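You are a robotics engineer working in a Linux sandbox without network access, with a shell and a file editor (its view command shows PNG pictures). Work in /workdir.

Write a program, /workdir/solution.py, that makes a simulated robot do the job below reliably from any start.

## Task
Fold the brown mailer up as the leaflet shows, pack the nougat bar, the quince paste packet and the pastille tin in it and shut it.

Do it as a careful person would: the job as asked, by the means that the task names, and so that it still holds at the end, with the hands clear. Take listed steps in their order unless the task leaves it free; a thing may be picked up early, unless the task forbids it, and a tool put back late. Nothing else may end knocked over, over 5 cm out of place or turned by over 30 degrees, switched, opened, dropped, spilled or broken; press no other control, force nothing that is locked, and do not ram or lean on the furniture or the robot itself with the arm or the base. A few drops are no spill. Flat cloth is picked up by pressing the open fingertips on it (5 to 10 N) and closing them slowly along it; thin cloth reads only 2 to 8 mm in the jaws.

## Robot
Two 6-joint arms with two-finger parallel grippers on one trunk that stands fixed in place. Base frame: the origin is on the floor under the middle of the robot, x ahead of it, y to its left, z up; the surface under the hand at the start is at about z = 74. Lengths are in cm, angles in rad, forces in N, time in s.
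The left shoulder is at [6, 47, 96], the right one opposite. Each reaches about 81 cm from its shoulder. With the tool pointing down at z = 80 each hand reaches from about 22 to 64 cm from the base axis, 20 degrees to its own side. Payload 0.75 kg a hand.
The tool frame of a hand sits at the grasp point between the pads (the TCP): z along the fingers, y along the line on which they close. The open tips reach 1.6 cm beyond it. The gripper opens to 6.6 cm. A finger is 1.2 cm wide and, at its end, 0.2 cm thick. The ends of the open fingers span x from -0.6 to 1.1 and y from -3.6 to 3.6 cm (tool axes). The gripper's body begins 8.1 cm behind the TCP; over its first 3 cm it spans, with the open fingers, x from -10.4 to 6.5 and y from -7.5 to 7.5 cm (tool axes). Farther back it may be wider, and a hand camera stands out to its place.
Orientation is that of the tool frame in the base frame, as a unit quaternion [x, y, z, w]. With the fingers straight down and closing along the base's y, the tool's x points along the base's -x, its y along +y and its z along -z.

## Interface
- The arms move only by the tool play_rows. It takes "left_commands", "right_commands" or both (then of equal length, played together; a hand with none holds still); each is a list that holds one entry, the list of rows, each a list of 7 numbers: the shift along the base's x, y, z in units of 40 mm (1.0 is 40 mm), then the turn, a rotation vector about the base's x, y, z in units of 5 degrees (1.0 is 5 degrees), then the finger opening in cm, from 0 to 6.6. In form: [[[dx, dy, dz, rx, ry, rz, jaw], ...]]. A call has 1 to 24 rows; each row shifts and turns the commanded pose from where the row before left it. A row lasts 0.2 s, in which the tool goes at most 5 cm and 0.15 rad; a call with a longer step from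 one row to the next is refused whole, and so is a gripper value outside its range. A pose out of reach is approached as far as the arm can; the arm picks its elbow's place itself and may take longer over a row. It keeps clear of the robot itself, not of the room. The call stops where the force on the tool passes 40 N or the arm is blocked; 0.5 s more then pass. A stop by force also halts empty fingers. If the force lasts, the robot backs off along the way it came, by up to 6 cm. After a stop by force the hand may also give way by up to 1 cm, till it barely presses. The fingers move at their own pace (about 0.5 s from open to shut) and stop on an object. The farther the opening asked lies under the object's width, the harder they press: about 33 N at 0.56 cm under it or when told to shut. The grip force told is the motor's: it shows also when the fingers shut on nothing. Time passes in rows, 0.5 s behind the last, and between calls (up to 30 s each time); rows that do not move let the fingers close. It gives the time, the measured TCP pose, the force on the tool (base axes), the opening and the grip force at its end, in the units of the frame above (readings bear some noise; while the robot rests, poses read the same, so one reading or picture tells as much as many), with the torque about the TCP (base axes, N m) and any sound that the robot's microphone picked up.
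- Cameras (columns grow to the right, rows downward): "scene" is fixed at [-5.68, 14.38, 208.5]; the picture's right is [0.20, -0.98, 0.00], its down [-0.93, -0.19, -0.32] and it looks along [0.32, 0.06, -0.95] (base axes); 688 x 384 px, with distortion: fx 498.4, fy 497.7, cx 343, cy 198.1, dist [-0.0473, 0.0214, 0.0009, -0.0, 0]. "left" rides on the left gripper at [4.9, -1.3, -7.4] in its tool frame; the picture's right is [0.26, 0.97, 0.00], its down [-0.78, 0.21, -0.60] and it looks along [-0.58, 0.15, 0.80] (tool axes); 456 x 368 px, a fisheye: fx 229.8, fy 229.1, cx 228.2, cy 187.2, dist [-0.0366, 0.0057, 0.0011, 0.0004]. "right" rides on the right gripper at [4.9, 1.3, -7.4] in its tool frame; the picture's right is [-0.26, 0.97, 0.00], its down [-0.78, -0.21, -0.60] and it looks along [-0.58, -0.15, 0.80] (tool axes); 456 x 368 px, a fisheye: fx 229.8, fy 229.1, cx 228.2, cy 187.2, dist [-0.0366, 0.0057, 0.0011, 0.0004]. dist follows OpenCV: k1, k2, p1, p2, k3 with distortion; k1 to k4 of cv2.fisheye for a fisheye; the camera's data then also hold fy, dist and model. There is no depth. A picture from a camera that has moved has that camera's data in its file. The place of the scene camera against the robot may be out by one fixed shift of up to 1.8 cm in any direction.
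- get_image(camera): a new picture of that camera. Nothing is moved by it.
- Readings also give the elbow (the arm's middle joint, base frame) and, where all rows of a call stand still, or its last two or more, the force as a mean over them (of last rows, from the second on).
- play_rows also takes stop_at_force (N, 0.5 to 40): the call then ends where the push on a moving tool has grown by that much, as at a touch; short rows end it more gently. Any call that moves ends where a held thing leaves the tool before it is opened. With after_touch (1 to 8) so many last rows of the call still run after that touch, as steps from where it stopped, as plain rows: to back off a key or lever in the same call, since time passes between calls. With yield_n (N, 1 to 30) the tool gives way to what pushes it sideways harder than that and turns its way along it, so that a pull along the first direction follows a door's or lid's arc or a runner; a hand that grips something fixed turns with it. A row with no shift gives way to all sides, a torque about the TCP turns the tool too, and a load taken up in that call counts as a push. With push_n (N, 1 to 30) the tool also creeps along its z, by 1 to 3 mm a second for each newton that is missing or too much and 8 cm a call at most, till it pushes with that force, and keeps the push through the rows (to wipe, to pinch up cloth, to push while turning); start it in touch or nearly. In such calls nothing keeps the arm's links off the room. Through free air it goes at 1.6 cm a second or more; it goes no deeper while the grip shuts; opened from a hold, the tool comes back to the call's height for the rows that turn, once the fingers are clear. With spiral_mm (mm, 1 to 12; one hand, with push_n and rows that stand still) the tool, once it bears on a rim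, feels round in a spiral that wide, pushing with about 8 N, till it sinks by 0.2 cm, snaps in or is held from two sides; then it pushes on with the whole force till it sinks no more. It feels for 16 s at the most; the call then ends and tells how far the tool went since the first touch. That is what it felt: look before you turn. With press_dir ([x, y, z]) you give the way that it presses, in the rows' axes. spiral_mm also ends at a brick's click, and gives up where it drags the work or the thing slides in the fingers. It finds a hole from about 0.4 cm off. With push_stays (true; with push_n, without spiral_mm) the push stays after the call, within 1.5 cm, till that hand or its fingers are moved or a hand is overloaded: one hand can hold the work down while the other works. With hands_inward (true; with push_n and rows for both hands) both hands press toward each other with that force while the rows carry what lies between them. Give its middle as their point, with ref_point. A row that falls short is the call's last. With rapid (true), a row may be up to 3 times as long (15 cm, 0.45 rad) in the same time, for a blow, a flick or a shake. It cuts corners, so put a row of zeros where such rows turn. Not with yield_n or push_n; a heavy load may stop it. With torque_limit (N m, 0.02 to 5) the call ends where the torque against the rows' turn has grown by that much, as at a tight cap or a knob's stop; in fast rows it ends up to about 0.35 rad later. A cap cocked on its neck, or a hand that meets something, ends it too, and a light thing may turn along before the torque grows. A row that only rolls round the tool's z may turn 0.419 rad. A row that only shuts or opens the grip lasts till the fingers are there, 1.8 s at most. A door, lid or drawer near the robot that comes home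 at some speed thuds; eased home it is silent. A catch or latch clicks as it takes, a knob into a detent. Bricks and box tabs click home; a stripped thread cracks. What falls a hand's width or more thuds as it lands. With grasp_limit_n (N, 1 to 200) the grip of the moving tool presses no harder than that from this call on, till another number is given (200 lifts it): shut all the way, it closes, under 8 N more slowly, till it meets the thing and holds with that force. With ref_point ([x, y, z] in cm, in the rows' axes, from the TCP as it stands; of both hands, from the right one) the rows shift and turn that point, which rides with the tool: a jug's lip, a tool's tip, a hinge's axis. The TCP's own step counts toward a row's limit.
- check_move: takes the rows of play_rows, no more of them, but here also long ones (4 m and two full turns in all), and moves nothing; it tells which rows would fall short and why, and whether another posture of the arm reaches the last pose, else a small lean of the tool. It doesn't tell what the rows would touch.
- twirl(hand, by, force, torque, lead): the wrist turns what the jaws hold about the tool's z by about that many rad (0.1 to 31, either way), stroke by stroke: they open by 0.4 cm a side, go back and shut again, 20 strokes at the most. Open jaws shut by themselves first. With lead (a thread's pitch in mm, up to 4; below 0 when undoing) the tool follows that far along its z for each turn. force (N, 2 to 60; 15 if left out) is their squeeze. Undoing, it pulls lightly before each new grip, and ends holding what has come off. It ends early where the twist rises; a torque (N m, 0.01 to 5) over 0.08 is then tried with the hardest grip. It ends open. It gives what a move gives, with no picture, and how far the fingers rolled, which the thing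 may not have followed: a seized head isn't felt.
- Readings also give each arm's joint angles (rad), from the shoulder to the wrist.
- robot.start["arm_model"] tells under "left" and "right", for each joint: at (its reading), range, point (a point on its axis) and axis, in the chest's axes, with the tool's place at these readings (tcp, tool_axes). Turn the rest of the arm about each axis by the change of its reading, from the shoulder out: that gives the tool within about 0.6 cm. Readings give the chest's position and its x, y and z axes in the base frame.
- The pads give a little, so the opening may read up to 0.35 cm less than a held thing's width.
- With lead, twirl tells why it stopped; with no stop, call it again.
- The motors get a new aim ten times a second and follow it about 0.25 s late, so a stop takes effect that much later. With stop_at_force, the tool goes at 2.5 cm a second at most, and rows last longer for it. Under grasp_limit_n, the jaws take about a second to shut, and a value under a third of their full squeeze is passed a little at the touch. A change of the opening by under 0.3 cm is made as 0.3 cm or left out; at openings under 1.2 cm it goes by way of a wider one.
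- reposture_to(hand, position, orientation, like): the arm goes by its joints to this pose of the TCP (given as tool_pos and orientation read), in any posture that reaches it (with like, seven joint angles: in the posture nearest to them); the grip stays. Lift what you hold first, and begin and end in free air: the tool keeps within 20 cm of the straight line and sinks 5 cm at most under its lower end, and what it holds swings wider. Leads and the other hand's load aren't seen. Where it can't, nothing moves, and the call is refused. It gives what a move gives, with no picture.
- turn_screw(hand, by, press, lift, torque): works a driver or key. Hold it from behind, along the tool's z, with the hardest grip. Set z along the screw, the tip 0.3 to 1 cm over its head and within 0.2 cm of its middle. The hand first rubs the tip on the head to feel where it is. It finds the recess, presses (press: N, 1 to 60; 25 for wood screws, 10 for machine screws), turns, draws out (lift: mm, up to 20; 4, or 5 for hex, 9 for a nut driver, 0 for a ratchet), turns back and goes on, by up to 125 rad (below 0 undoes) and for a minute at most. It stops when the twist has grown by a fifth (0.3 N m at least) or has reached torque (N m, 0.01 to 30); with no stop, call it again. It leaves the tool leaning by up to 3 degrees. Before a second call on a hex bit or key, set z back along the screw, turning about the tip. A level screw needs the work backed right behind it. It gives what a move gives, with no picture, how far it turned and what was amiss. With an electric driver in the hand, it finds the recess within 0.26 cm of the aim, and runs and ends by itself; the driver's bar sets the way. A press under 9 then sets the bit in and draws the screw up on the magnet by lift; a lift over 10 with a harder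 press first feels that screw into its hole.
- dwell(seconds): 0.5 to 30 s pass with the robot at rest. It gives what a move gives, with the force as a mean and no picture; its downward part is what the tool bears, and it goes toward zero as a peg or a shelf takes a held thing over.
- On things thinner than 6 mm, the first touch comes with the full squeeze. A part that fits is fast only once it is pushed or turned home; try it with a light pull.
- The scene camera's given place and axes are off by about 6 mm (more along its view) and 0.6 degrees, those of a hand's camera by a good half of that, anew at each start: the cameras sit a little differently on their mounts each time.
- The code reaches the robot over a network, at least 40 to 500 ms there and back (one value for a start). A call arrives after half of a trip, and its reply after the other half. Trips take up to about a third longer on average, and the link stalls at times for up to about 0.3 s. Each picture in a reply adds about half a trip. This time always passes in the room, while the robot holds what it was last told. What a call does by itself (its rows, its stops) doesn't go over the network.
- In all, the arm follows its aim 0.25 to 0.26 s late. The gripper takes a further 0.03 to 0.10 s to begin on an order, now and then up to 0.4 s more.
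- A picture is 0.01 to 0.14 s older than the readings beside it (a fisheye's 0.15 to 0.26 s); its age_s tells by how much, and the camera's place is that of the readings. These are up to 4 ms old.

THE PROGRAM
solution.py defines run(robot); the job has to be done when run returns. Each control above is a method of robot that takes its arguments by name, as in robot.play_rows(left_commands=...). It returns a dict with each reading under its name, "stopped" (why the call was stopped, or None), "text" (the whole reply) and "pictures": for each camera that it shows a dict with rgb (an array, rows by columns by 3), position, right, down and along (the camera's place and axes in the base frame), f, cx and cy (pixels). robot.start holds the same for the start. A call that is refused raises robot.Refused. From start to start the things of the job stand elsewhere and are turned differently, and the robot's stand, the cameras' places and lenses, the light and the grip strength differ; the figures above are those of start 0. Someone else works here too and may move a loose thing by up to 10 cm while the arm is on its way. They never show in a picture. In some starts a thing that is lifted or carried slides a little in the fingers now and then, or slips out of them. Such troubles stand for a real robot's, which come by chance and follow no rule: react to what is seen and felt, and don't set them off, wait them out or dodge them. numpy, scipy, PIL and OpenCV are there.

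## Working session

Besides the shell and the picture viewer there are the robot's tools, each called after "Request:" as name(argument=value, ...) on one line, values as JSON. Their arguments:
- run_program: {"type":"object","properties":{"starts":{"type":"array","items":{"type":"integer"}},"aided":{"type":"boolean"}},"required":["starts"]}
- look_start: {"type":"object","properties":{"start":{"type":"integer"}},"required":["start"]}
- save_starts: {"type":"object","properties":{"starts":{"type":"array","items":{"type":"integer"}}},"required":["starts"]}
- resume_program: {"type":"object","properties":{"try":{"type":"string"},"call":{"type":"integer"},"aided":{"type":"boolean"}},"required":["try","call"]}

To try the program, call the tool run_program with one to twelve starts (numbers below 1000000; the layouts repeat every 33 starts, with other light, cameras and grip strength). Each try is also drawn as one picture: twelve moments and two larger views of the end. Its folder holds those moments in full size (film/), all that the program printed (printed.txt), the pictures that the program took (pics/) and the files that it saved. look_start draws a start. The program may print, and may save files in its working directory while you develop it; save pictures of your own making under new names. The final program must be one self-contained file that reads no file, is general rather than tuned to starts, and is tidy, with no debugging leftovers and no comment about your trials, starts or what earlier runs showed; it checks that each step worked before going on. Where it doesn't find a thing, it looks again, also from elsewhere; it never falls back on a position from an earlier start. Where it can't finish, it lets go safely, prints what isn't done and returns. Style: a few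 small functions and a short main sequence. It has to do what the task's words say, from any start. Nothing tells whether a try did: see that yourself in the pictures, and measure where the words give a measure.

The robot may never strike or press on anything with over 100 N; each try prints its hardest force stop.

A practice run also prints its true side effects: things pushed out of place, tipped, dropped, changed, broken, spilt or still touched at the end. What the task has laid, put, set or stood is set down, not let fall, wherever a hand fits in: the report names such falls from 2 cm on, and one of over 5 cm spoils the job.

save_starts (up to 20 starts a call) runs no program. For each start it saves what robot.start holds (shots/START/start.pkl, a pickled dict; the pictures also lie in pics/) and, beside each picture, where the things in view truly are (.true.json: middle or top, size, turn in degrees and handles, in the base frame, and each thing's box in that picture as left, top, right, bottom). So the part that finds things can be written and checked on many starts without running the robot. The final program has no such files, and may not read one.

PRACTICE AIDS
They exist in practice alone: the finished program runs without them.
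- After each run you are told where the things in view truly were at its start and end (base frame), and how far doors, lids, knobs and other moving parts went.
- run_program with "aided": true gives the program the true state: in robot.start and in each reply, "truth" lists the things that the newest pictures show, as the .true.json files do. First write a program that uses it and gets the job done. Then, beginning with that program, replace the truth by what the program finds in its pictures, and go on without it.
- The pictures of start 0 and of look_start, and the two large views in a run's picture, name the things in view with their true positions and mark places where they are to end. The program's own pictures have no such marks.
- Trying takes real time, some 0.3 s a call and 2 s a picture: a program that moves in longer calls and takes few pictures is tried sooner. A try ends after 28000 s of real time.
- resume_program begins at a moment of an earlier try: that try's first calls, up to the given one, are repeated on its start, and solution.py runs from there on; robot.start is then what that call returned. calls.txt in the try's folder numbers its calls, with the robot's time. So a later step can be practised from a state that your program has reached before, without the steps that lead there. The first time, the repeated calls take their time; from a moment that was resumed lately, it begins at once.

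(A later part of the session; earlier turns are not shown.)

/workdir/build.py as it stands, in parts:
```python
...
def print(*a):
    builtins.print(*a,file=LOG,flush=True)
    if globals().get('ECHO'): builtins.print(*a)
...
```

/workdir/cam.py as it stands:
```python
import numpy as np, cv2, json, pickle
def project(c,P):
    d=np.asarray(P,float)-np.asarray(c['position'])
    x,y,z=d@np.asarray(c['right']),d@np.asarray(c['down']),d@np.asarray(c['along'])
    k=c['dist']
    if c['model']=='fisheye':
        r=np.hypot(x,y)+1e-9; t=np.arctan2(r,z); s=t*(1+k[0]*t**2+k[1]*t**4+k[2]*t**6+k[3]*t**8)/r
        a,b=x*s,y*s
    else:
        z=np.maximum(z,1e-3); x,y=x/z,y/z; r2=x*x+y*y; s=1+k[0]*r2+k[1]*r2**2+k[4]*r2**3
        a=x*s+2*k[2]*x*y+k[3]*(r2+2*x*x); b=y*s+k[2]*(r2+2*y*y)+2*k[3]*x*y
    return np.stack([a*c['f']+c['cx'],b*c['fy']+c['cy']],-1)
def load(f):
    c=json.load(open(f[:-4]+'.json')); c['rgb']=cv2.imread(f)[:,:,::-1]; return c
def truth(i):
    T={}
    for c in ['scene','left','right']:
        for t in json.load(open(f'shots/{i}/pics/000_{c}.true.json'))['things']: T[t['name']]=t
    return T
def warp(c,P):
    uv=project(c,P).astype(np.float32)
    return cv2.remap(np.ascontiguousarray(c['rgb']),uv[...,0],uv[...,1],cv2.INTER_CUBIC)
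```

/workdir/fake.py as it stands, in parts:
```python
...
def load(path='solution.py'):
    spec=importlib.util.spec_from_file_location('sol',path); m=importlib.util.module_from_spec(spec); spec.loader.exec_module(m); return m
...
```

```bash
cd /workdir && cat vision.py exp.py dev.py loc.py
```

```text
TABLE = 74.0
CARD = 0.27


def panels():
    """The blank's panels as (parent, outline), in cm with u to the right and v toward the lid.

    Outlines run anticlockwise and begin with their crease."""
    found = {
        'base': (None, [(-9.33, -5.65), (9.33, -5.65), (9.33, 5.65), (-9.33, 5.65)]),
        'front': ('base', [(9, -5.65), (-9, -5.65), (-9, -12.1), (9, -12.1)]),
        'back': ('base', [(-9, 5.65), (9, 5.65), (9, 12.14), (-9, 12.14)]),
        'lid': ('back', [(-8.25, 12.14), (8.25, 12.14), (8.25, 23.1), (-8.25, 23.1)]),
        'tuck': ('lid', [(-7.85, 23.1), (7.85, 23.1), (7.75, 27.6), (7.1, 28.7), (5.9, 29.15), (-5.9, 29.15),
                         (-7.1, 28.7), (-7.75, 27.6)])}
    ear = [(9, 12.0), (9, 6.0), (14.35, 6.05), (14.35, 10.35), (12.2, 11.7)]
    half = {
        'outer': ('base', [(9.33, 5.8), (9.33, -5.8), (15.84, -5.8), (15.84, 5.8)]),
        'top': ('outer', [(15.84, 5.45), (15.84, -5.45), (16.5, -5.45), (16.5, 5.45)]),
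        'inner': ('top', [(16.5, 5.4), (16.5, -5.4), (22.92, -5.1), (22.92, 5.1)]),
        'front ear': ('front', [(u, -v) for u, v in ear[1::-1] + ear[:1:-1]]),
        'back ear': ('back', ear),
        'wing': ('lid', [(8.25, 22.65), (8.25, 12.55), (9.5, 12.7), (10.6, 13.3), (11.9, 14.3), (13, 15.7),
                         (13.9, 17.1), (13.9, 20.6)])}
    for name, (parent, outline) in half.items():
        mirrored = [(-u, v) for u, v in outline[1::-1] + outline[:1:-1]]
        for side, points in (('right ', outline), ('left ', mirrored)):
            found[side + name] = (side + parent if parent in half else parent, points)
    return {name: (parent, np.array(points, float)) for name, (parent, points) in found.items()}


PANELS = panels()
CREASES = list(PANELS)[1:]


def rim(outline, gap=0.5):
    """Points along an outline, with the outward normal at each."""
    points, normals = [], []
    for a, b in zip(outline, np.roll(outline, -1, 0)):
        n = max(1, int(np.linalg.norm(b - a) / gap))
        t = unit(b - a)
        points += [(*(a + (b - a) * (k + 0.5) / n), 0) for k in range(n)]
        normals += [(t[1], -t[0], 0)] * n
    return np.array(points), np.array(normals)


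RIMS = {name: rim(outline) for name, (_, outline) in PANELS.items()}


def fold(x):
    """Where each panel lies, as (R, t) for points of the flat blank, given the pose and the creases in x."""
    u, v, z, yaw = x['pose']
    place = {'base': (turn(Z, yaw), np.array([u, v, z]))}
    for name in CREASES:
        parent, outline = PANELS[name]
        R, t = place[parent]
        hinge, bend = np.array([*outline[0], CARD / 2]), turn([*(outline[1] - outline[0]), 0], x[name])
        place[name] = R @ bend, t + R @ (hinge - bend @ hinge)
    return place


def cast(place, eye, points):
    """The first panel on the way from the eye to each point: how far (1 is at the point), and its normal."""
    near, normal = np.full(len(points), np.inf), np.zeros((len(points), 3))
    for name, (R, t) in place.items():
        outline = PANELS[name][1]
        origin, rays = (eye - t) @ R, (points - eye) @ R
        far = (CARD / 2 - origin[2]) / (rays[:, 2] + 1e-12)
        hits = origin[:2] + rays[:, :2] * far[:, None]
        edges = np.roll(outline, -1, 0) - outline
        inward = np.c_[-edges[:, 1], edges[:, 0]] / np.linalg.norm(edges, axis=1)[:, None]
        first = np.all(hits @ inward.T > (outline * inward).sum(1) - 0.12, axis=1) & (far > 0) & (far < near)
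        near[first], normal[first] = far[first], R[:, 2]
    return near, normal


class View:
    """One picture, with the readings that place its camera."""

    def __init__(self, name, picture, arm=None):
        self.name, self.data, self.arm = name, picture, arm
        self.at = np.array(picture['position'], float)
        self.axes = np.array([picture[k] for k in ('right', 'down', 'along')], float).T
        self.rgb = cv2.GaussianBlur(np.asarray(picture['rgb'], np.float32), (0, 0), 0.7)
        self.light = self.rgb.mean(-1)
        self.warm = (self.rgb[..., 0] - self.rgb[..., 2]) / (self.rgb.sum(-1) + 15)
        if arm:
            self.q, self.opening = arm.q, arm.opening
            tip, R, _ = arm.fk(arm.q)
            self.at, self.axes = (self.at - tip) @ R, R.T @ self.axes

    def camera(self, x):
        """The camera's place and axes in the base frame."""
        if not self.arm:
            return self.at + x['scene'][:3], Rot.from_rotvec(x['scene'][3:]).as_matrix() @ self.axes
        tip, R, _ = self.arm.fk(self.q + x[self.name + ' joints'])
        return tip + R @ (self.at + x[self.name + ' mount']), R @ self.axes

    def project(self, camera, points):
        a, b, depth = np.moveaxis((points - camera[0]) @ camera[1], -1, 0)
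        k = self.data['dist']
        if self.data['model'] == 'fisheye':
            r = np.hypot(a, b) + 1e-9
            t = np.arctan2(r, depth)
            scale = t * np.polyval([k[3], k[2], k[1], k[0], 1], t * t) / r
            a, b = a * scale, b * scale
        else:
            a, b = a / depth, b / depth
            r2 = a * a + b * b
            scale = np.polyval([k[4], k[1], k[0], 1], r2)
            a, b = (a * scale + 2 * k[2] * a * b + k[3] * (r2 + 2 * a * a),
                    b * scale + 2 * k[3] * a * b + k[2] * (r2 + 2 * b * b))
        return np.stack([a * self.data['f'] + self.data['cx'], b * self.data['fy'] + self.data['cy']], -1)

    def across(self, camera, points, along, outward):
        """The pixels of points on an edge, and the edge's outward normal in the picture."""
        pixels = self.project(camera, points)
        t = self.project(camera, points + 0.05 * along) - pixels
        normal = t[:, ::-1] * [1, -1] / (np.linalg.norm(t, axis=1)[:, None] + 1e-9)
        out = ((self.project(camera, points + 0.05 * outward) - pixels) * normal).sum(1)
        return pixels, normal * np.where(out < 0, -1, 1)[:, None]

    def profiles(self, image, pixels, normal, reach):
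        """The image just inside and just outside of each place up to `reach` pixels across an edge."""
        steps = np.arange(-reach - 1.5, reach + 1.6, 0.5)
        grid = (pixels[:, None] + normal[:, None] * steps[:, None]).astype(np.float32)
        values = cv2.remap(image, grid[..., 0], grid[..., 1], cv2.INTER_LINEAR)
        return steps[3:-3], values[:, :-6], values[:, 6:]


def finger_edges(opening):
    """Points on the outline of the two fingers' ends from TIP, the way along it and the way out of it."""
    found = []
    for s in (-1, 1):
        near, far = (np.array([x, s * (opening / 2 - 0.07), 1.35]) - TIP for x in (0.98, -0.04))
        for p, along, out, span in ((far, near - far, (0, -s, 1), np.linspace(0.2, 0.8, 7)),
                                    (near, (0.18, s * 0.5, -1), (1, s, 0), np.linspace(0.3, 3, 9)),
                                    (far, (-0.35, s * 0.09, -1), (-1, -s, 0), np.linspace(0.3, 3, 9))):
            found += [(p + np.array(along) * t, along, out) for t in span]
    return np.array(found, float).transpose(1, 0, 2)


def camera_mount(views):
    """How far a hand's camera sits off its stated place, from where the open fingers show."""
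    shift = np.zeros(3)
    for reach in (24, 16, 10, 5, 3):
        found = []
        for view in views:
            points, along, out = finger_edges(view.opening)
            pixels, normal = view.across((view.at + shift, view.axes), points, along, out)
            steps, inside, outside = view.profiles(view.light, pixels, normal, reach)
            step = (outside - inside) / (outside + inside + 60)
            good = step.max(1) > 0.05
            found.append((view, points[good], (pixels + normal * steps[step.argmax(1), None])[good], normal[good]))

        def misses(s):
            return np.concatenate([((v.project((v.at + s, v.axes), p) - seen) * n).sum(1) for v, p, seen, n in found] + [s])
        shift = least_squares(misses, shift, loss='cauchy', f_scale=max(0.6, reach / 5)).x
    return shift


def card_edges(view, x, reach, names=PANELS):
    """Match the panels' edges that should show with steps of colour or shade in the picture.

    Gives for each edge point its panel, its place on the blank, the matched pixel, the normal there and a weight."""
    place, camera = fold(x), view.camera(x)
    which = np.concatenate([[list(PANELS).index(n)] * len(RIMS[n][0]) for n in names])
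    flat, out = (np.vstack([RIMS[n][k] for n in names]) for k in (0, 1))
    R, t = (np.array([place[n][k] for n in PANELS])[which] for k in (0, 1))
    out, face = np.einsum('nij,nj->ni', R, out), R[:, :, 2]
    sight = np.einsum('nij,nj->ni', R, flat) + t - camera[0]
    flat[:, 2] = CARD * (((sight * out).sum(1) > 0) == ((sight * face).sum(1) < 0))
    points = np.einsum('nij,nj->ni', R, flat) + t
    along, distance = np.cross(face, out), np.linalg.norm(sight, axis=1)
    aside = np.cross(sight, along)
    aside *= (np.sign((aside * out).sum(1)) / np.linalg.norm(aside, axis=1))[:, None]
    pixels, normal = view.across(camera, points, along, aside)
    behind, other = cast(place, camera[0], points + aside * 0.4)
    hidden = (1 - cast(place, camera[0], points + aside * 0.2)[0]) * distance > 0.8
    free, stepped = np.isinf(behind), np.abs((other * face).sum(1)) < 0.87
    steps, inside, outside = view.profiles(view.warm, pixels, normal, reach)
    _, lit, beyond = view.profiles(view.light, pixels, normal, reach)
    card = (inside > 0.07) & (inside < 0.33) & (lit > 25)
    colour = (inside - outside) / 0.05 * (outside < 0.11) * (beyond > 0.62 * lit)
    shade = np.abs(lit - beyond) / (lit + beyond + 10) / 0.04 * (outside > 0.07) * (outside < 0.33)
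    score = np.where(free[:, None], colour, shade) * card
    best = (np.minimum(score, 4 + 0.1 * score) * (1 - 0.3 * (steps / reach) ** 2)).argmax(1)
    shown = ~hidden & (free | stepped) & (view.profiles(view.light, pixels, normal, 0)[1][:, 0] > 12)
    weight = (score[np.arange(len(best)), best] > 1) * np.where(free, 1, 0.4)
    return [a[shown] for a in (which, flat, pixels + normal * steps[best, None], normal, weight)]


def fit(views, x, spread, reaches=(14, 8, 4, 2.5)):
    """Adjust the entries of x that `spread` names, with their uncertainties, till the model lies on the pictures.

    Gives the new x and the number of edge points that agree with it."""
    sizes = np.cumsum([np.size(x[k]) for k in spread])[:-1]
    scale = np.concatenate([np.broadcast_to(s, np.size(x[k])) for k, s in spread.items()])

    def state(d):
        return {**x, **{k: x[k] + part.reshape(np.shape(x[k])) for k, part in zip(spread, np.split(d * scale, sizes))}}

    def misses(d):
        y = state(d)
        place = fold(y)
        R, t = (np.array([place[n][k] for n in PANELS]) for k in (0, 1))
        return np.concatenate([((view.project(view.camera(y), np.einsum('nij,nj->ni', R[which], flat) + t[which])
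                                 - seen) * normal).sum(1) for view, (which, flat, seen, normal, _) in found])

    d = np.zeros(len(scale))
    for reach in reaches:
        found = [(view, card_edges(view, state(d), reach)) for view in views]
        weight = np.concatenate([edges[4] for _, edges in found])
        miss = misses(d)
        J = np.array([(misses(d + step) - miss) / 0.01 for step in np.eye(len(d)) * 0.01]).T
        start, width = d, reach
        for _ in range(12):
            width = max(0.8, reach / 6, width * 0.7)
            trust = 0.15 * weight / (1 + ((miss + J @ (d - start)) / width) ** 2) ** 2 / width
            d = np.linalg.solve(J.T * trust @ J + np.eye(len(d)), J.T * trust @ (J @ start - miss))
    return state(d), int(((np.abs(misses(d)) < 1.5) & (weight > 0)).sum())


def unknown():
    x = {name: 0.0 for name in CREASES}
    for hand in HANDS:
        x.update({hand + ' joints': np.zeros(6), hand + ' mount': np.zeros(3)})
    return {**x, 'scene': np.zeros(6), 'pose': np.array([0, 0, TABLE, 0.0])}
class Job(devify(Hands)):
    def see(s,*cams):
        s.view(cams[0]) if 0 else None
        s.cheat(); n=s.look(cams); print('  look',n,s.x['pose'])
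    def scoop(s,h,u0,u1,v,name,n=0):
        L=u1-u0; tilt,mode=((40,'force'),(40,'pos'),(25,'force'),(55,'force'))[n]; R=tool((-1,0),tilt); jaw=5 if tilt<50 else 6.6
        W=lambda r,z:finger((u0+r,v,z),R,jaw,X)
        s.fly(h,W(L+1.5,6),W(L+1.2,1.5)); s.see(h)
        s.go(h,W(L+1,-0.3),step=0.6,rest=1); s.show('down',h,False); z0=s.at(h)[2]-W(0,0)[0][2]
        if mode=='force':
            s.go(h,W(L-0.3,-0.1),step=0.4); s.go(h,(None,),rest=4,push_n=6,press_dir=-X); s.show('in',h,False)
            for a0,a1 in ((0,15),(15,32),(32,50)):
                s.go(h,*[W(*(polar(L-0.3,a)+[0,0.8*(a>0)])) for a in np.linspace(a0,a1,4)[1:]],step=0.2,push_n=6,press_dir=-X); s.show(f'scoop {a1}',h,a1==50)
        else:
            s.go(h,W(L-1.0,-0.1),step=0.3,rest=1); s.show('in',h,False)
            for a0,a1 in ((0,15),(15,32),(32,55)):
                s.go(h,*[W(*(polar(L-1.0,a)+[0,0.8*(a>0)])) for a in np.linspace(a0,a1,4)[1:]],step=0.2); s.show(f'scoop {a1}',h,a1==55)
        s.go(h,W(L+1.5,5.5),step=0.8,free=True); s.go(h,W(L+2,3),free=True); s.view(h); s.show('off',h,False)
        if s.ang()[name]>12: return
        if n==3: raise Failed('scoop')
        s.scoop(h,u0,u1,v,name,n+1)
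    def under(s,h,w,to):
        """w=+1 back, -1 front"""
        R=tool((-1,0),50); W=lambda u,r,a,z=0:finger((u,w*(5.65+r*np.cos(np.radians(a))),r*np.sin(np.radians(a))+z),R,6.6,X)
        s.go(h,W(15.8,3.6,0,1.5),W(15.3,3.6,0,0.3),free=True); s.go(h,W(11.5,3.8,0,0.3),W(9.8,4.2,0,0.35),step=0.6); s.show('under',h)
        s.go(h,W(9.8,4.6,25),step=0.4); s.show('lift',h); s.go(h,W(7.3,4.6,28),step=0.6); s.show('in',h,False)
        s.go(h,*[W(7.3,4.6,a) for a in np.linspace(28,to,6)],step=0.6); s.show('raised',h)
        s.go(h,*[W(7.3,4.6,a) for a in np.linspace(to,20,6)],W(16,4.6,20),step=1.2); s.view(h); s.show('rest',h)
    def over(s,h,w,tops,a0):
        def W(a,u=7.3):
            lean=np.interp(a,(30,90,130,180),(0.2,0.3,0.2,0)) if w>0 else 0.25
            R=tool((-1,-w*lean),np.interp(a,(30,60,100,140,170),(48,52,52,40,30)) if w>0 else np.interp(a,(30,60,100),(45,35,28)))
            p=polar(4.6,a)+polar(0.5,a-90); return ((u,w*(5.65+p[0]),p[1]+0.135),R,0)
        p,R,_=W(a0,16.5); s.fly(h,(np.add(p,(1,0,5)),R,0),W(a0,16.5)); s.go(h,W(a0),step=1); s.show('behind',h)
        for to in tops:
            s.go(h,*[W(a) for a in np.linspace(a0,to,12)],step=0.8,angle=0.06,rest=1); s.show(f'to {to}',h)
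            if to==tops[-1]: s.view(OTHER[h])
            a0=max(25,to/2-25); s.go(h,*[W(a) for a in np.linspace(to,a0,12)],step=0.8,angle=0.06,rest=2); s.show('rest',h,to==tops[-1])
        s.go(h,W(a0,17),step=1.5,free=True); s.up(h,(2,0,6)); s.view(h); s.view(OTHER[h]); s.show('out',h,False)
def walls(b):
    h='right'
    b.hold('left',7,-1,tool((-1,0.3),10,Y)); b.show('hold','left',False)
    b.scoop(h,9,14.35,8.3,'right back ear'); b.under(h,1,72)
    b.up('left'); b.hold('left',19.5,0,tool((-1,-0.3),12)); b.see(h,'left')
    b.over(h,1,(120,145,172),25)
    b.scoop(h,9,14.35,-8.3,'right front ear'); b.under(h,-1,72); b.over(h,-1,(150,176),28)
def run(robot):
    b=Job(robot); b.x['pose']=b.pose()
    try:
        print('calib',b.calibrate(),b.x['pose'],np.degrees(b.x['left joints']),np.degrees(b.x['right joints']))
        walls(b)
    except Failed as e: print('FAILED',e)
    finally: print('time',b.t); b.dump()
import builtins, pickle
np.set_printoptions(suppress=True,precision=2,linewidth=200)
LOG=open('log.txt','w')
def print(*a):
    builtins.print(*a,file=LOG,flush=True)
    if globals().get('ECHO'): builtins.print(*a)
SHORT={'front':'F','back':'B','lid':'lid','tuck':'tuck'}
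for s_,S_ in (('left','L'),('right','R')):
    for a_,b_ in (('outer','o'),('top','t'),('inner','i'),('front ear','fe'),('back ear','be'),('wing','w')): SHORT[s_+' '+a_]=S_+b_
def crease_name(n): return n[13:].replace('wall top','top').replace(' wall','').replace(' flap','').replace('lid wing','wing')
def devify(Base):
  class Dev(Base):
    def __init__(s,robot):
        s.truth={}; s.fresh=set(); s.t=0; s.shots=[]; s.take(robot.start); super().__init__(robot)
    def take(s,rep):
        s.fresh=set()
        for t in rep.get('truth',[]) or []: s.truth[t['name']]=t; s.fresh.add(t['name'])
    def note(s,rep):
        super().note(rep); s.take(rep); s.t=rep['time_s']
        x=[l for l in rep['text'].split('\n') if l and not l.startswith(('left_','right_','chest','time_s','left joints','right joints','stopped','stops so far','left hand out','right hand out','scene','picture'))]
        if x: print('TEXT',x)
    def move(s,*a,**k):
        ok=super().move(*a,**k); s.stops=getattr(s,'stops',0)+(not ok)
        if s.stops>3: raise Failed('too many stops')
        return ok
    def ang(s): return {crease_name(n):t['now'] for n,t in s.truth.items() if 'now' in t}
    def pose(s): m=s.truth['brown mailer']; return np.array([*m['centre'][:2],74,m['yaw']])
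    def cheat(s): s.x.update(s.ang())
    def view(s,c):
        v=super().view(c)
        if not hasattr(s.robot,'snap'):
            s.shots.append(dict(cam=c,pic={**v.data,'rgb':cv2.imencode('.png',np.asarray(v.data['rgb']))[1]},q=getattr(v,'q',None),opening=getattr(v,'opening',None),x=dict(s.x),ang=s.ang(),fresh={crease_name(n) for n in s.fresh},truth=dict(s.truth),t=s.t,tag=getattr(s,'tag','')))
        return v
    def dump(s): pickle.dump(dict(model={k:s.robot.start.get(k) for k in s.robot.start if k not in('pictures','truth')},shots=s.shots),open('views.pkl','wb'))
    def state(s):
        m=s.truth.get('brown mailer')
        if not m: return ''
        d=(s.x['pose']-s.pose())[[0,1,3]]
        return f"box{d.round(1)}{'t%.0f'%m['tilt'] if m['tilt']>.5 else ''} "+' '.join(f"{SHORT[crease_name(n)]}={t['now']:.0f}{'' if n in s.fresh else '?'}" for n,t in s.truth.items() if 'now' in t and abs(t['now'])>1.5)
    def show(s,tag,h,snap=True,**kw):
        a=s.arm[h]; s.tag=tag
        print(tag,h[0],s.at(h).round(1),'e',(s.at(h)-s.aim(h)).round(1),'F',(a.force@s.axes(h)).round(),s.state())
        if snap and hasattr(s.robot,'snap'): s.robot.snap(tag,**kw)
  return Dev
"""python loc.py START [x,y,yaw|-] [par=val ...]: build solution.py and run it on my stand-in"""
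import sim,sys,time,os,traceback
PARTS=open('parts').read().split(); src='\n\n'.join(open(p).read() for p in PARTS); open('build.py','w').write(src)
a=sys.argv[1:]; pose=eval(a[1]) if len(a)>1 and a[1]!='-' else None; par={k:eval(v) for k,v in(x.split('=') for x in a[2:])}
r=sim.Robot(int(a[0]),par,pose); os.chdir('tmp'); G={'ECHO':par.get('echo',1),'PAR':par}; t=time.time()
try: exec(compile(src,'/workdir/build.py','exec'),G); G['run'](r)
except Exception: traceback.print_exc()
print('real',round(time.time()-t),'calls',r.n,'hardest',round(r.hard))
if r.film: r.film=r.film[par.get('f0',0):][:30]; r.save(par.get('out','a')+'.png',6)
```

View /workdir/start0/pics/000_scene.png

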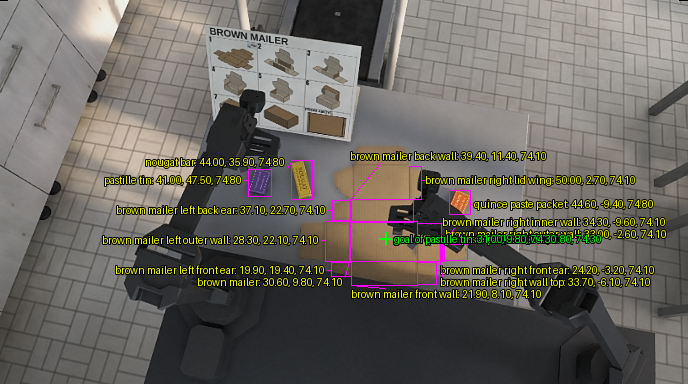

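```bash
cd /workdir && cat sim.py
```

```text
"""My own MuJoCo stand-in for the robot and the mailer (guessed physics), to debug paths before a real try."""
import os; os.environ['OPENBLAS_NUM_THREADS']='1'; os.environ['OMP_NUM_THREADS']='1'
import pickle,sys,copy,time,numpy as np,mujoco,cv2
from scipy.spatial.transform import Rotation as Rot
from cam import truth
G={}; exec(open('/workdir/motion.py').read(),G); exec(open('/workdir/vision.py').read(),G)
Arm,PANELS,CREASES,TIP,JOINTS,turn,frame=(G[k] for k in 'Arm PANELS CREASES TIP JOINTS turn frame'.split())
KP=np.array([350,265,227,60,60,30.]); FR=KP*G['SLACK']; HANDS=('left','right')
GOODS={'nougat bar':(.06,'.75 .62 .12'),'quince paste packet':(.05,'.9 .4 .16'),'pastille tin':(.05,'.36 .24 .6')}
PAR=dict(k=0.004,keep=0.5,fric=5,rho=0.045,top=178,mu=0.45,muf=1.0,neg=-3)
f=lambda a,s=1:' '.join(f'{v*s:.6g}' for v in np.ravel(a))
quat=lambda R:f(np.roll(Rot.from_matrix(R).as_quat(),1))
def xml(start,T,par):
    A='';B='';ACT='';EQ=''
    for sg in(-1,1):
        A+=f'<mesh name="fin{sg}" vertex="{f([(x,sg*y,z) for z,xs,ys in((1.6,(-.15,.95),(0,.15)),(-3.4,(-1.8,1.9),(.4,2.5)),(-5,(-2.3,2.9),(.5,2.9)),(-8.1,(-3.2,2.5),(.8,3.6))) for x in xs for y in ys],.01)}"/>'
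    for h in HANDS:
        a=Arm(start,h); s=''; tcp=a.tip0-a.R0@TIP; prev=np.zeros(3); col='contype="2" conaffinity="1" rgba=".2 .2 .21 1" mass="0" margin="0"'
        for j in range(6):
            s+=f'<body pos="{f(a.points[j]-prev,.01)}" gravcomp="1"><inertial pos="0 0 0" mass=".4" diaginertia=".002 .002 .002"/><joint name="{h}{j}" axis="{f(a.axes[j])}" ref="{a.q0[j]}" armature="{KP[j]*6e-4}" damping="{KP[j]*.1}" frictionloss="{FR[j]}" solreffriction=".004 1" solimpfriction=".999 .9999 .001"/>'; prev=a.points[j]
            if j in(1,3,4): s+=f'<geom name="{h} link{j}" type="capsule" size=".03" fromto="{f(a.points[j-(j==3)]-prev,.01)} {f(a.points[j+1]-prev,.01)}" {col}/>'
            ACT+=f'<position name="{h}{j}" joint="{h}{j}" kp="{KP[j]}"/>'
        s+=f'<body name="{h}" pos="{f(tcp-prev,.01)}" quat="{quat(a.R0)}" gravcomp="1"><geom name="{h} rail" type="box" size=".02 .074 .014" pos="-.008 0 -.095" {col}/><geom name="{h} motor" type="box" size=".028 .03 .03" pos="0 0 -.125" {col}/><geom name="{h} d405" type="box" size=".04 .022 .016" pos="-.064 0 -.098" {col}/><geom name="{h} eye" type="box" size=".017 .02 .014" pos=".048 {.013*(1 if h=="right" else -1)} -.095" {col} group="3"/>'
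        for sg in(-1,1):
            s+=f'<body gravcomp="1"><inertial pos="0 0 0" mass=".05" diaginertia="1e-4 1e-4 1e-4"/><joint name="{h}f{sg}" type="slide" axis="0 {sg} 0" armature=".5" damping="150" range="-.001 .034"/><geom name="{h} finger{sg}" type="mesh" mesh="fin{sg}" {col} friction="{par["muf"]}" condim="4"/></body>'
        EQ+=f'<joint joint1="{h}f1" joint2="{h}f-1" solref=".003 1" solimp=".99 .999 .001"/>'; ACT+=f'<position name="{h}f" joint="{h}f1" kp="23000" forcerange="-66 66"/>'
        B+=s+'</body>'*7
    def panel(n,origin):
        nonlocal A
        p,o=PANELS[n]; here=np.array([*o[0],.135]) if p else np.zeros(3); area=cv2.contourArea(o.astype(np.float32)); L=np.linalg.norm(o[1]-o[0]); K=par['k']*L*57.3/100
        attr=f'name="{n}" mass="{area*par["rho"]/1000}" rgba=".68 .56 .39 1" friction="{par["mu"]}" contype="1" conaffinity="1"'
        if len(o)==4 and 'inner' not in n or n=='tuck': g=f'<geom type="box" pos="{f(np.r_[(o.max(0)+o.min(0))/2,.135]-here,.01)}" size="{f(np.r_[(o.max(0)-o.min(0))/2,.135],.01)}" {attr} {"group=%r"%"3" if n=="tuck" else ""}/>'
        else: g=f'<geom type="mesh" mesh="{n}" {attr}/>'
        A+=f'<mesh name="{n}" vertex="{f([np.r_[q,w]-here for q in o for w in(0,.27)],.01)}"/>'
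        if n=='tuck': g+='<geom type="mesh" mesh="tuck" contype="0" conaffinity="0" mass="0" rgba=".68 .56 .39 1"/>'
        kids=''.join(panel(c,here) for c in PANELS if PANELS[c][0]==n)
        if not p: return g+kids
        hi=100 if n.endswith((' top',' inner')) else par['top']
        return f'<body name="{n}" pos="{f(here-origin,.01)}"><joint name="{n}" axis="{f([*(o[1]-o[0]),0])}" stiffness="{K}" damping="{K*.03}" armature="4e-6" frictionloss="{K*np.radians(par["fric"])}" solreffriction=".004 1" solimpfriction=".9999 .9999 .001" range="{f(np.radians([par["neg"],hi]))}" solreflimit=".004 1" solimplimit=".99 .999 .001"/>{g}{kids}</body>'
    m=T['brown mailer']; B+=f'<body name="base" pos="{f([*m["centre"][:2],74],.01)}" quat="{quat(turn([0,0,1],m["yaw"]))}"><freejoint name="base"/>{panel("base",None)}</body>'
    for s,sg in(('left',-1),('right',1)): EQ+=f'<connect name="{s} tab" site1="{s} a" site2="{s} b" active="false" solref=".02 1"/>'; B=B.replace(f'<joint name="{s} inner"',f'<site name="{s} a" pos="{sg*.0642} {-sg*.054} 0"/><joint name="{s} inner"').replace('<freejoint name="base"/>',f'<freejoint name="base"/><site name="{s} b" pos="{sg*.0867} 0 .00225"/>')
    for n,(ms,c) in GOODS.items():
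        t=T[n]; B+=f'<body name="{n}" pos="{f(t["centre"],.01)}" quat="{quat(turn([0,0,1],t["yaw"]))}"><freejoint name="{n}"/><geom name="{n}" type="box" size="{f(t["size"],.005)}" mass="{ms}" rgba="{c} 1" friction=".5" contype="1" conaffinity="1"/></body>'
    return f'''<mujoco><compiler angle="radian"/><option timestep=".001" integrator="implicitfast" cone="elliptic" impratio="10"/><default><geom solref=".003 1" solimp=".98 .999 .001" friction=".3"/></default><asset>{A}</asset><worldbody>
    <geom name="table" type="plane" size="2 2 .1" pos="0 0 .74" rgba=".58 .58 .6 1" contype="1" conaffinity="1"/><geom name="platform" type="box" size=".2 .6 .03" pos="-.04 0 .803" rgba=".18 .18 .19 1" contype="0" conaffinity="0"/>{B}</worldbody><equality>{EQ}</equality><actuator>{ACT}</actuator></mujoco>'''
RAYS={}
def rays(c):
    key=(c['model'],c['f'],c['cx'])
    if key not in RAYS:
        H,W=c['rgb'].shape[:2]; u,v=np.meshgrid(np.arange(W),np.arange(H)); K=np.array([[c['f'],0,c['cx']],[0,c['fy'],c['cy']],[0,0,1]])
        if c['model']=='fisheye':
            a,b=(u-c['cx'])/c['f'],(v-c['cy'])/c['fy']; r=np.hypot(a,b)+1e-9; t=r.copy(); k=c['dist']
            for _ in range(8): t=r/np.polyval([k[3],k[2],k[1],k[0],1],t*t)
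            RAYS[key]=np.dstack([a/r*np.sin(t),b/r*np.sin(t),np.cos(t)]),r<1.0
        else:
            p=cv2.undistortPoints(np.dstack([u,v]).reshape(-1,1,2).astype(float),K,np.array(c['dist'])).reshape(H,W,2); RAYS[key]=np.dstack([p,0*u+1]),u>=0
    return RAYS[key]
class Robot:
    class Refused(Exception): pass
    def __init__(s,i,par={},pose=None,seed=0,pics=True):
        st=pickle.load(open(f'/workdir/shots/{i%33}/start.pkl','rb')); T=truth(i%33); s.par={**PAR,**par}; s.rng=r=np.random.default_rng(i+seed)
        for n in GOODS: T.setdefault(n,dict(truth(0)[n],centre=[60,-20,74.8]))
        if pose:
            T['brown mailer'].update(centre=[pose[0],pose[1],74.1],yaw=pose[2])
            for n,c in zip(GOODS,((30,52),(28,-45),(42,50))): T[n].update(centre=[*c,74.8])
        s.m=m=mujoco.MjModel.from_xml_string(xml(st,T,s.par)); s.d=d=mujoco.MjData(m); s.arm={h:Arm(st,h) for h in HANDS}; s.st=st; s.pics=pics
        s.qi={h:[m.joint(f'{h}{j}').qposadr[0] for j in range(6)] for h in HANDS}; s.ci=np.array([m.joint(n).qposadr[0] for n in CREASES]); s.top=np.zeros(len(CREASES))
        s.zero={h:r.normal(size=6)*np.radians([.4,.2,.3,.6,1.5,.8]) for h in HANDS}; s.mount={h:r.normal(size=3)*[.3,.22,.4] for h in HANDS}; s.scene=r.normal(size=6)*[.7,.7,.7,.006,.006,.006]
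        s.cmd={};s.qc={};s.jaw={};s.cam={};s.stay={h:None for h in HANDS}; s.film=[]; s.warned=set(); s.n=0; s.hard=0
        for h,a in s.arm.items():
            s.qc[h]=a.q.copy(); p,R,_=a.fk(a.q); s.cmd[h]=(p-R@TIP,R); s.jaw[h]=6.6; d.qpos[s.qi[h]]=a.q+s.zero[h]
            for sg in(-1,1): d.joint(f'{h}f{sg}').qpos=.033
            c=st['pictures'][h]; s.cam[h]=(c['position']-s.cmd[h][0])@R,R.T@np.array([c[k] for k in('right','down','along')]).T
        s.run(.3); s.start={**st,**s.rep(),'pictures':{c:s.picture(c) for c in('left','right','scene')}}
    def q(s,h): return s.d.qpos[s.qi[h]]-s.zero[h]
    def force(s,h,real=False):
        p,R,J=s.arm[h].fk(s.q(h)); J=J.copy(); J[:3]=(J[:3]+np.cross(J[3:].T,-R@TIP).T)/100
        tau=s.d.qfrc_constraint[s.qi[h]]
        tau=np.sign(tau)*np.maximum(abs(tau)-FR*1.05,0)+(0 if real else .7*np.clip(tau,-FR,FR))
        return np.linalg.solve(J@J.T+np.diag([0,0,0,1,1,1])*1e-3+1e-6*np.eye(6),J@tau)[:3]
    def run(s,t):
        m,d=s.m,s.d
        for _ in range(round(t/.02)):
            for h in HANDS:
                i=m.actuator(f'{h}0').id; goal=s.qc[h]+s.zero[h]; d.ctrl[i:i+6]=goal if d.time==0 else d.ctrl[i:i+6]+(goal-d.ctrl[i:i+6])*.17
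                j=(s.jaw[h]-.56*(s.jaw[h]<.05))/200; d.ctrl[i+6]=j if d.time==0 else d.ctrl[i+6]+np.clip(j-d.ctrl[i+6],-.0014,.0014)
                if s.jaw[h]<.05 and d.joint(f'{h}f1').qpos[0]<.0002: d.ctrl[i+6]=0
            mujoco.mj_step(m,d,20); s.top=np.maximum(s.top,d.qpos[s.ci]); m.qpos_spring[s.ci]=s.par['keep']*s.top
            for side in HANDS:
                e=m.equality(side+' tab').id
                if not d.eq_active[e] and np.linalg.norm(d.site(side+' a').xpos-d.site(side+' b').xpos)<.003: d.eq_active[e]=1; s.sound+=' a click'
        for c in d.contact:
            a,b=sorted([m.geom(c.geom1).name,m.geom(c.geom2).name],key=lambda n:not n.endswith(('rail','motor','d405','eye','link1','link3','link4')))
            if a.endswith(('rail','motor','d405','eye','link1','link3','link4')) and c.dist<0: s.warn(f'{a} touches {b}')
    sound=''
    def warn(s,w):
        if (w,s.n//3) not in s.warned: s.warned.add((w,s.n//3)); print(f'   !! call {s.n}: {w}')
    def clear(s):
        m=s.m; P=lambda h:[m.geom(f'{h} {n}').id for n in('rail','motor','d405','eye','finger1','finger-1','link3','link4')]
        for A,B,w in((P('left'),P('right'),'hands'),(P('left')+P('right'),[m.geom('platform').id],'platform')):
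            x=min(mujoco.mj_geomDistance(m,s.d,a,b,.03,None) for a in A for b in B)
            if x<.02: s.warn(f'{w} near')
    def aim(s,h,p,R):
        a=s.arm[h]; q,miss=a.ik(p+R@TIP,R,s.qc[h])
        if miss>.1 or not a.allows(q): s.warn(f'{h} out of reach {q.round(2)}'); return False
        if abs(q-s.qc[h]).max()>.25: s.warn(f'{h} fast joints {q.round(2)}')
        s.qc[h]=q; s.cmd[h]=(p,R); return True
    def play_rows(s,left_commands=None,right_commands=None,push_n=None,press_dir=None,push_stays=False,**kw):
        rows={h:r[0] for h,r in zip(HANDS,(left_commands,right_commands)) if r}; s.n+=1; s.sound=''; stopped=None; text=''
        for h in rows: s.stay[h]=None
        for k in range(len(next(iter(rows.values())))):
            for half in range(2):
                for h,r in rows.items():
                    row=np.array(r[k]); p,R=s.cmd[h]; p=p+row[:3]*2; s.jaw[h]=row[6]; assert np.linalg.norm(row[:3])<=1.2501 and np.linalg.norm(row[3:6])*5<=8.6
                    if push_n:
                        w=np.array(press_dir if press_dir is not None else R[:,2],float); w/=np.linalg.norm(w); p=p+w*np.clip((push_n+s.force(h,True)@w)*.02,-.25,.25)
                    if not s.aim(h,p,Rot.from_rotvec(np.radians(row[3:6])*2.5).as_matrix()@R): text='out of reach'
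                s.run(.1)
            s.clear(); F=max(np.linalg.norm(s.force(h)) for h in rows); s.hard=max(s.hard,F)
            if F>40: stopped=f'force in row {k}'; s.warn(stopped)
            if stopped or text:
                for h in (HANDS if stopped else rows): s.qc[h]=s.q(h); p,R,_=s.arm[h].fk(s.qc[h]); s.cmd[h]=(p-R@TIP,R)
                break
        s.run(.8); return s.rep(stopped,text+s.sound)
    def dwell(s,seconds): s.run(seconds); return s.rep()
    def truth(s):
        d=s.d; out=[]
        for n,name in [('base','brown mailer')]+[(n,n) for n in GOODS]:
            b=d.body(n); R=b.xmat.reshape(3,3); out.append(dict(name=name,centre=[round(float(v),1) for v in b.xpos*100+R[:,2]*.135*(n=='base')],yaw=np.degrees(np.arctan2(R[1,0],R[0,0])),tilt=np.degrees(np.arccos(min(1,R[2,2])))))
        for n in CREASES:
            name={'front':'front wall','back':'back wall','tuck':'tuck flap'}.get(n,n).replace('outer','outer wall').replace(' top',' wall top').replace('inner','inner wall').replace('wing','lid wing')
            out.append(dict(name='brown mailer '+name,now=float(np.degrees(d.joint(n).qpos[0]))))
        return out
    def rep(s,stopped=None,text=''):
        r=dict(time_s=round(s.d.time,1),text=text,stopped=stopped,truth=s.truth(),pictures={})
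        for h,a in s.arm.items():
            p,R,_=a.fk(s.q(h)); q=np.zeros(7); q[JOINTS]=s.q(h); o=s.d.joint(f'{h}f1').qpos[0]*200
            r.update({h+'_tool_pos':p-R@TIP,h+'_orientation':Rot.from_matrix(R).as_quat(),h+'_joint angles':q.round(3),h+'_opening':round(max(0,o),2),h+'_force':s.force(h),h+'_grasp_force':min(33,max(0,(o-s.jaw[h])*59))})
        return r
    def render(s,eye,D,groups=(1,1,1,0,0,0)):
        H,W=D.shape[:2]; n=H*W; g=np.zeros(n,np.int32); dist=np.zeros(n); nm=np.zeros(3*n)
        mujoco.mj_multiRay(s.m,s.d,np.array(eye)/100,np.ascontiguousarray(D).ravel(),np.array(groups,np.uint8),True,-1,g,dist,nm,n,5.)
        nm=nm.reshape(n,3); L=np.array([.35,-.45,.82]); shade=.62+.2*nm[:,2]+.28*np.maximum(nm@L,0)
        return (np.where(g[:,None]<0,.7,s.m.geom_rgba[g,:3]*shade[:,None])*255).reshape(H,W,3)
    def picture(s,name):
        c=dict(s.st['pictures'][name]); D,ok=rays(c)
        if name=='scene': eye=np.array(c['position'])+s.scene[:3]; A=Rot.from_rotvec(s.scene[3:]).as_matrix()@np.array([c[k] for k in('right','down','along')]).T
        else:
            p,R,_=s.arm[name].fk(s.q(name)); c['position']=p-R@TIP+R@s.cam[name][0]; c['right'],c['down'],c['along']=(R@s.cam[name][1]).T
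            b=s.d.body(name); R=b.xmat.reshape(3,3); eye=b.xpos*100+R@(s.cam[name][0]+s.mount[name]+[0,0,.0]); A=R@s.cam[name][1]
        c['rgb']=(s.render(eye,D@A.T)*ok[...,None]+s.rng.normal(size=D.shape)*2).clip(0,255).astype(np.uint8); return c
    def get_image(s,camera): s.n+=1; s.run(.2); return {**s.rep(),'pictures':{camera:s.picture(camera)}}
    def snap(s,tag,eye=(38,-34,30),at=(5,0,6),zoom=1.0):
        b=s.d.body('base'); R=b.xmat.reshape(3,3); B=turn([0,0,1],np.degrees(np.arctan2(R[1,0],R[0,0]))); z=B@(np.array(at)-eye); z=z/np.linalg.norm(z); x=np.cross(z,[0,0,1]); x/=np.linalg.norm(x)
        u,v=np.meshgrid(np.linspace(-.4,.4,300)/zoom,np.linspace(-.32,.32,240)/zoom); im=s.render(b.xpos*100+B@eye,z+u[...,None]*x+v[...,None]*np.cross(z,x),(1,1,1,1,0,0))
        im=im.clip(0,255).astype(np.uint8); im[cv2.Canny(im,12,30)>0]//=2; im=np.ascontiguousarray(im[:,:,::-1]); cv2.putText(im,tag[:34],(3,12),0,.42,(0,0,160),1); s.film.append(im)
    def save(s,path,cols=5):
        F=s.film+[s.film[0]*0]*(-len(s.film)%cols); cv2.imwrite(path,np.vstack([np.hstack(F[k:k+cols]) for k in range(0,len(F),cols)]))
if __name__=='__main__':
    t=time.time(); r=Robot(0,pose=(35,0,-90)); print(time.time()-t); t=time.time(); r.run(5); print(time.time()-t); r.snap('a'); print(time.time()-t)
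    cv2.imwrite('tmp/a.png',np.hstack([r.start['pictures']['right']['rgb'][:,:,::-1],r.start['pictures']['scene']['rgb'][:368,:,::-1],cv2.resize(r.film[0],(460,368))])); print(r.truth()[:6])
```

```bash
cd /workdir && ls runs tmp | head -100; python -c "
import json
t=json.load(open('shots/6/pics/000_scene.true.json'))
print(json.dumps(t)[:6000])"
```

```text
runs:
003_start0
004_start0
005_start0
006_start0
007_start0
008_start0
008_start3
009_start24
010_start24
011_start15
011_start26
011_start6
012_start0
012_start6
013_start26
013_start6

tmp:
a.png
b.png
log.txt
m0.png
m1.png
m2.png
m3.png
views.pkl
{"time_s": 0.0, "things": [{"name": "brown mailer", "centre": [34.0, 12.4, 74.1], "size": [18.6, 11.3, 0.3], "yaw": -94.0, "tilt": 0, "foot_top_z": [74.0, 74.3], "box": [363, 192, 416, 257]}, {"name": "nougat bar", "centre": [26.1, 46.5, 74.8], "size": [11.0, 3.6, 1.6], "yaw": 12.0, "tilt": 0, "foot_top_z": [74.0, 75.6], "box": [300, 143, 329, 172]}, {"name": "brown mailer inside", "top": [34.4, 12.4, 74.3], "size": [14.2, 8.6], "yaw": -94.0}, {"name": "quince paste packet", "centre": [24.4, -17.4, 74.8], "size": [8.5, 4.5, 1.6], "yaw": -137.0, "tilt": 0, "foot_top_z": [74.0, 75.6], "box": [416, 303, 435, 335]}, {"name": "pastille tin", "centre": [40.6, 44.3, 74.8], "size": [7.2, 4.8, 1.6], "yaw": 46.0, "tilt": 0, "foot_top_z": [74.0, 75.6], "box": [345, 129, 361, 151]}, {"name": "brown mailer right outer wall", "centre": [33.2, -0.1, 74.1], "moves": "turns", "axis": [-1.0, 0.06, 0.0], "pivot": [33.4, 3.1, 74.1], "now": -0.0, "shut_open": [90.0, 0.0], "box": [393, 248, 420, 275]}, {"name": "brown mailer right front ear", "centre": [24.5, 1.5, 74.1], "handles": [[24.8, -0.4, 74.1]], "moves": "turns", "axis": [-1.0, 0.06, 0.0], "pivot": [24.5, 4.0, 74.1], "now": -0.0, "shut_open":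 [90.0, 0.0], "box": [376, 257, 400, 277]}, {"name": "brown mailer right wall top", "centre": [33.0, -3.7, 74.1], "moves": "turns", "axis": [-1.0, 0.06, 0.0], "pivot": [33.0, -3.4, 74.1], "now": 0.0, "shut_open": [90.0, 0.0], "box": [405, 266, 418, 276]}, {"name": "brown mailer right inner wall", "centre": [32.7, -7.2, 74.1], "handles": [[32.6, -9.7, 74.1]], "moves": "turns", "axis": [-1.0, 0.06, 0.0], "pivot": [32.9, -4.0, 74.1], "now": 0.0, "shut_open": [90.0, 0.0], "box": [406, 270, 421, 292]}, {"name": "brown mailer front wall", "centre": [25.1, 13.0, 74.1], "moves": "turns", "axis": [0.06, 1.0, 0.0], "pivot": [28.4, 12.8, 74.1], "now": 0.0, "shut_open": [90.0, 0.0], "box": [346, 209, 393, 266]}, {"name": "brown mailer right back ear", "centre": [42.0, 0.4, 74.1], "handles": [[41.5, -1.5, 74.1]], "moves": "turns", "axis": [-1.0, 0.06, 0.0], "pivot": [42.4, 2.9, 74.1], "now": 0.0, "shut_open": [90.0, 0.0]}, {"name": "brown mailer back wall", "centre": [42.9, 11.9, 74.1], "moves": "turns", "axis": [-0.06, -1.0, 0.0], "pivot": [39.6, 12.1, 74.1], "now": -0.0, "shut_open": [90.0, 0.0], "box": [392, 184, 438, 230]}, {"name": "brown mailer left inner wall", "centre": [35.3, 32.1, 74.1], "handles": [[35.4, 34.5, 74.1]], "moves": "turns", "axis": [1.0, -0.06, 0.0], "pivot": [35.1, 28.9, 74.1], "now": 0.0, "shut_open": [90.0, 0.0], "box": [343, 161, 378, 190]}, {"name": "brown mailer right lid wing", "centre": [51.0, 0.7, 74.1], "handles": [[51.9, -1.7, 74.1]], "moves": "turns", "axis": [-1.0, 0.06, 0.0], "pivot": [50.9, 3.1, 74.1], "now": 0.0, "shut_open": [90.0, 0.0], "box": [438, 210, 466, 228]}, {"name": "brown mailer left front ear", "centre": [26.0, 24.5, 74.1], "handles": [[26.5, 26.4, 74.1]], "moves": "turns", "axis": [1.0, -0.06, 0.0], "pivot": [25.6, 22.0, 74.1], "now":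 -0.0, "shut_open": [90.0, 0.0], "box": [343, 197, 362, 219]}, {"name": "brown mailer left outer wall", "centre": [34.8, 25.0, 74.1], "moves": "turns", "axis": [1.0, -0.06, 0.0], "pivot": [34.6, 21.7, 74.1], "now": -0.0, "shut_open": [90.0, 0.0], "box": [352, 176, 391, 208]}]}
```

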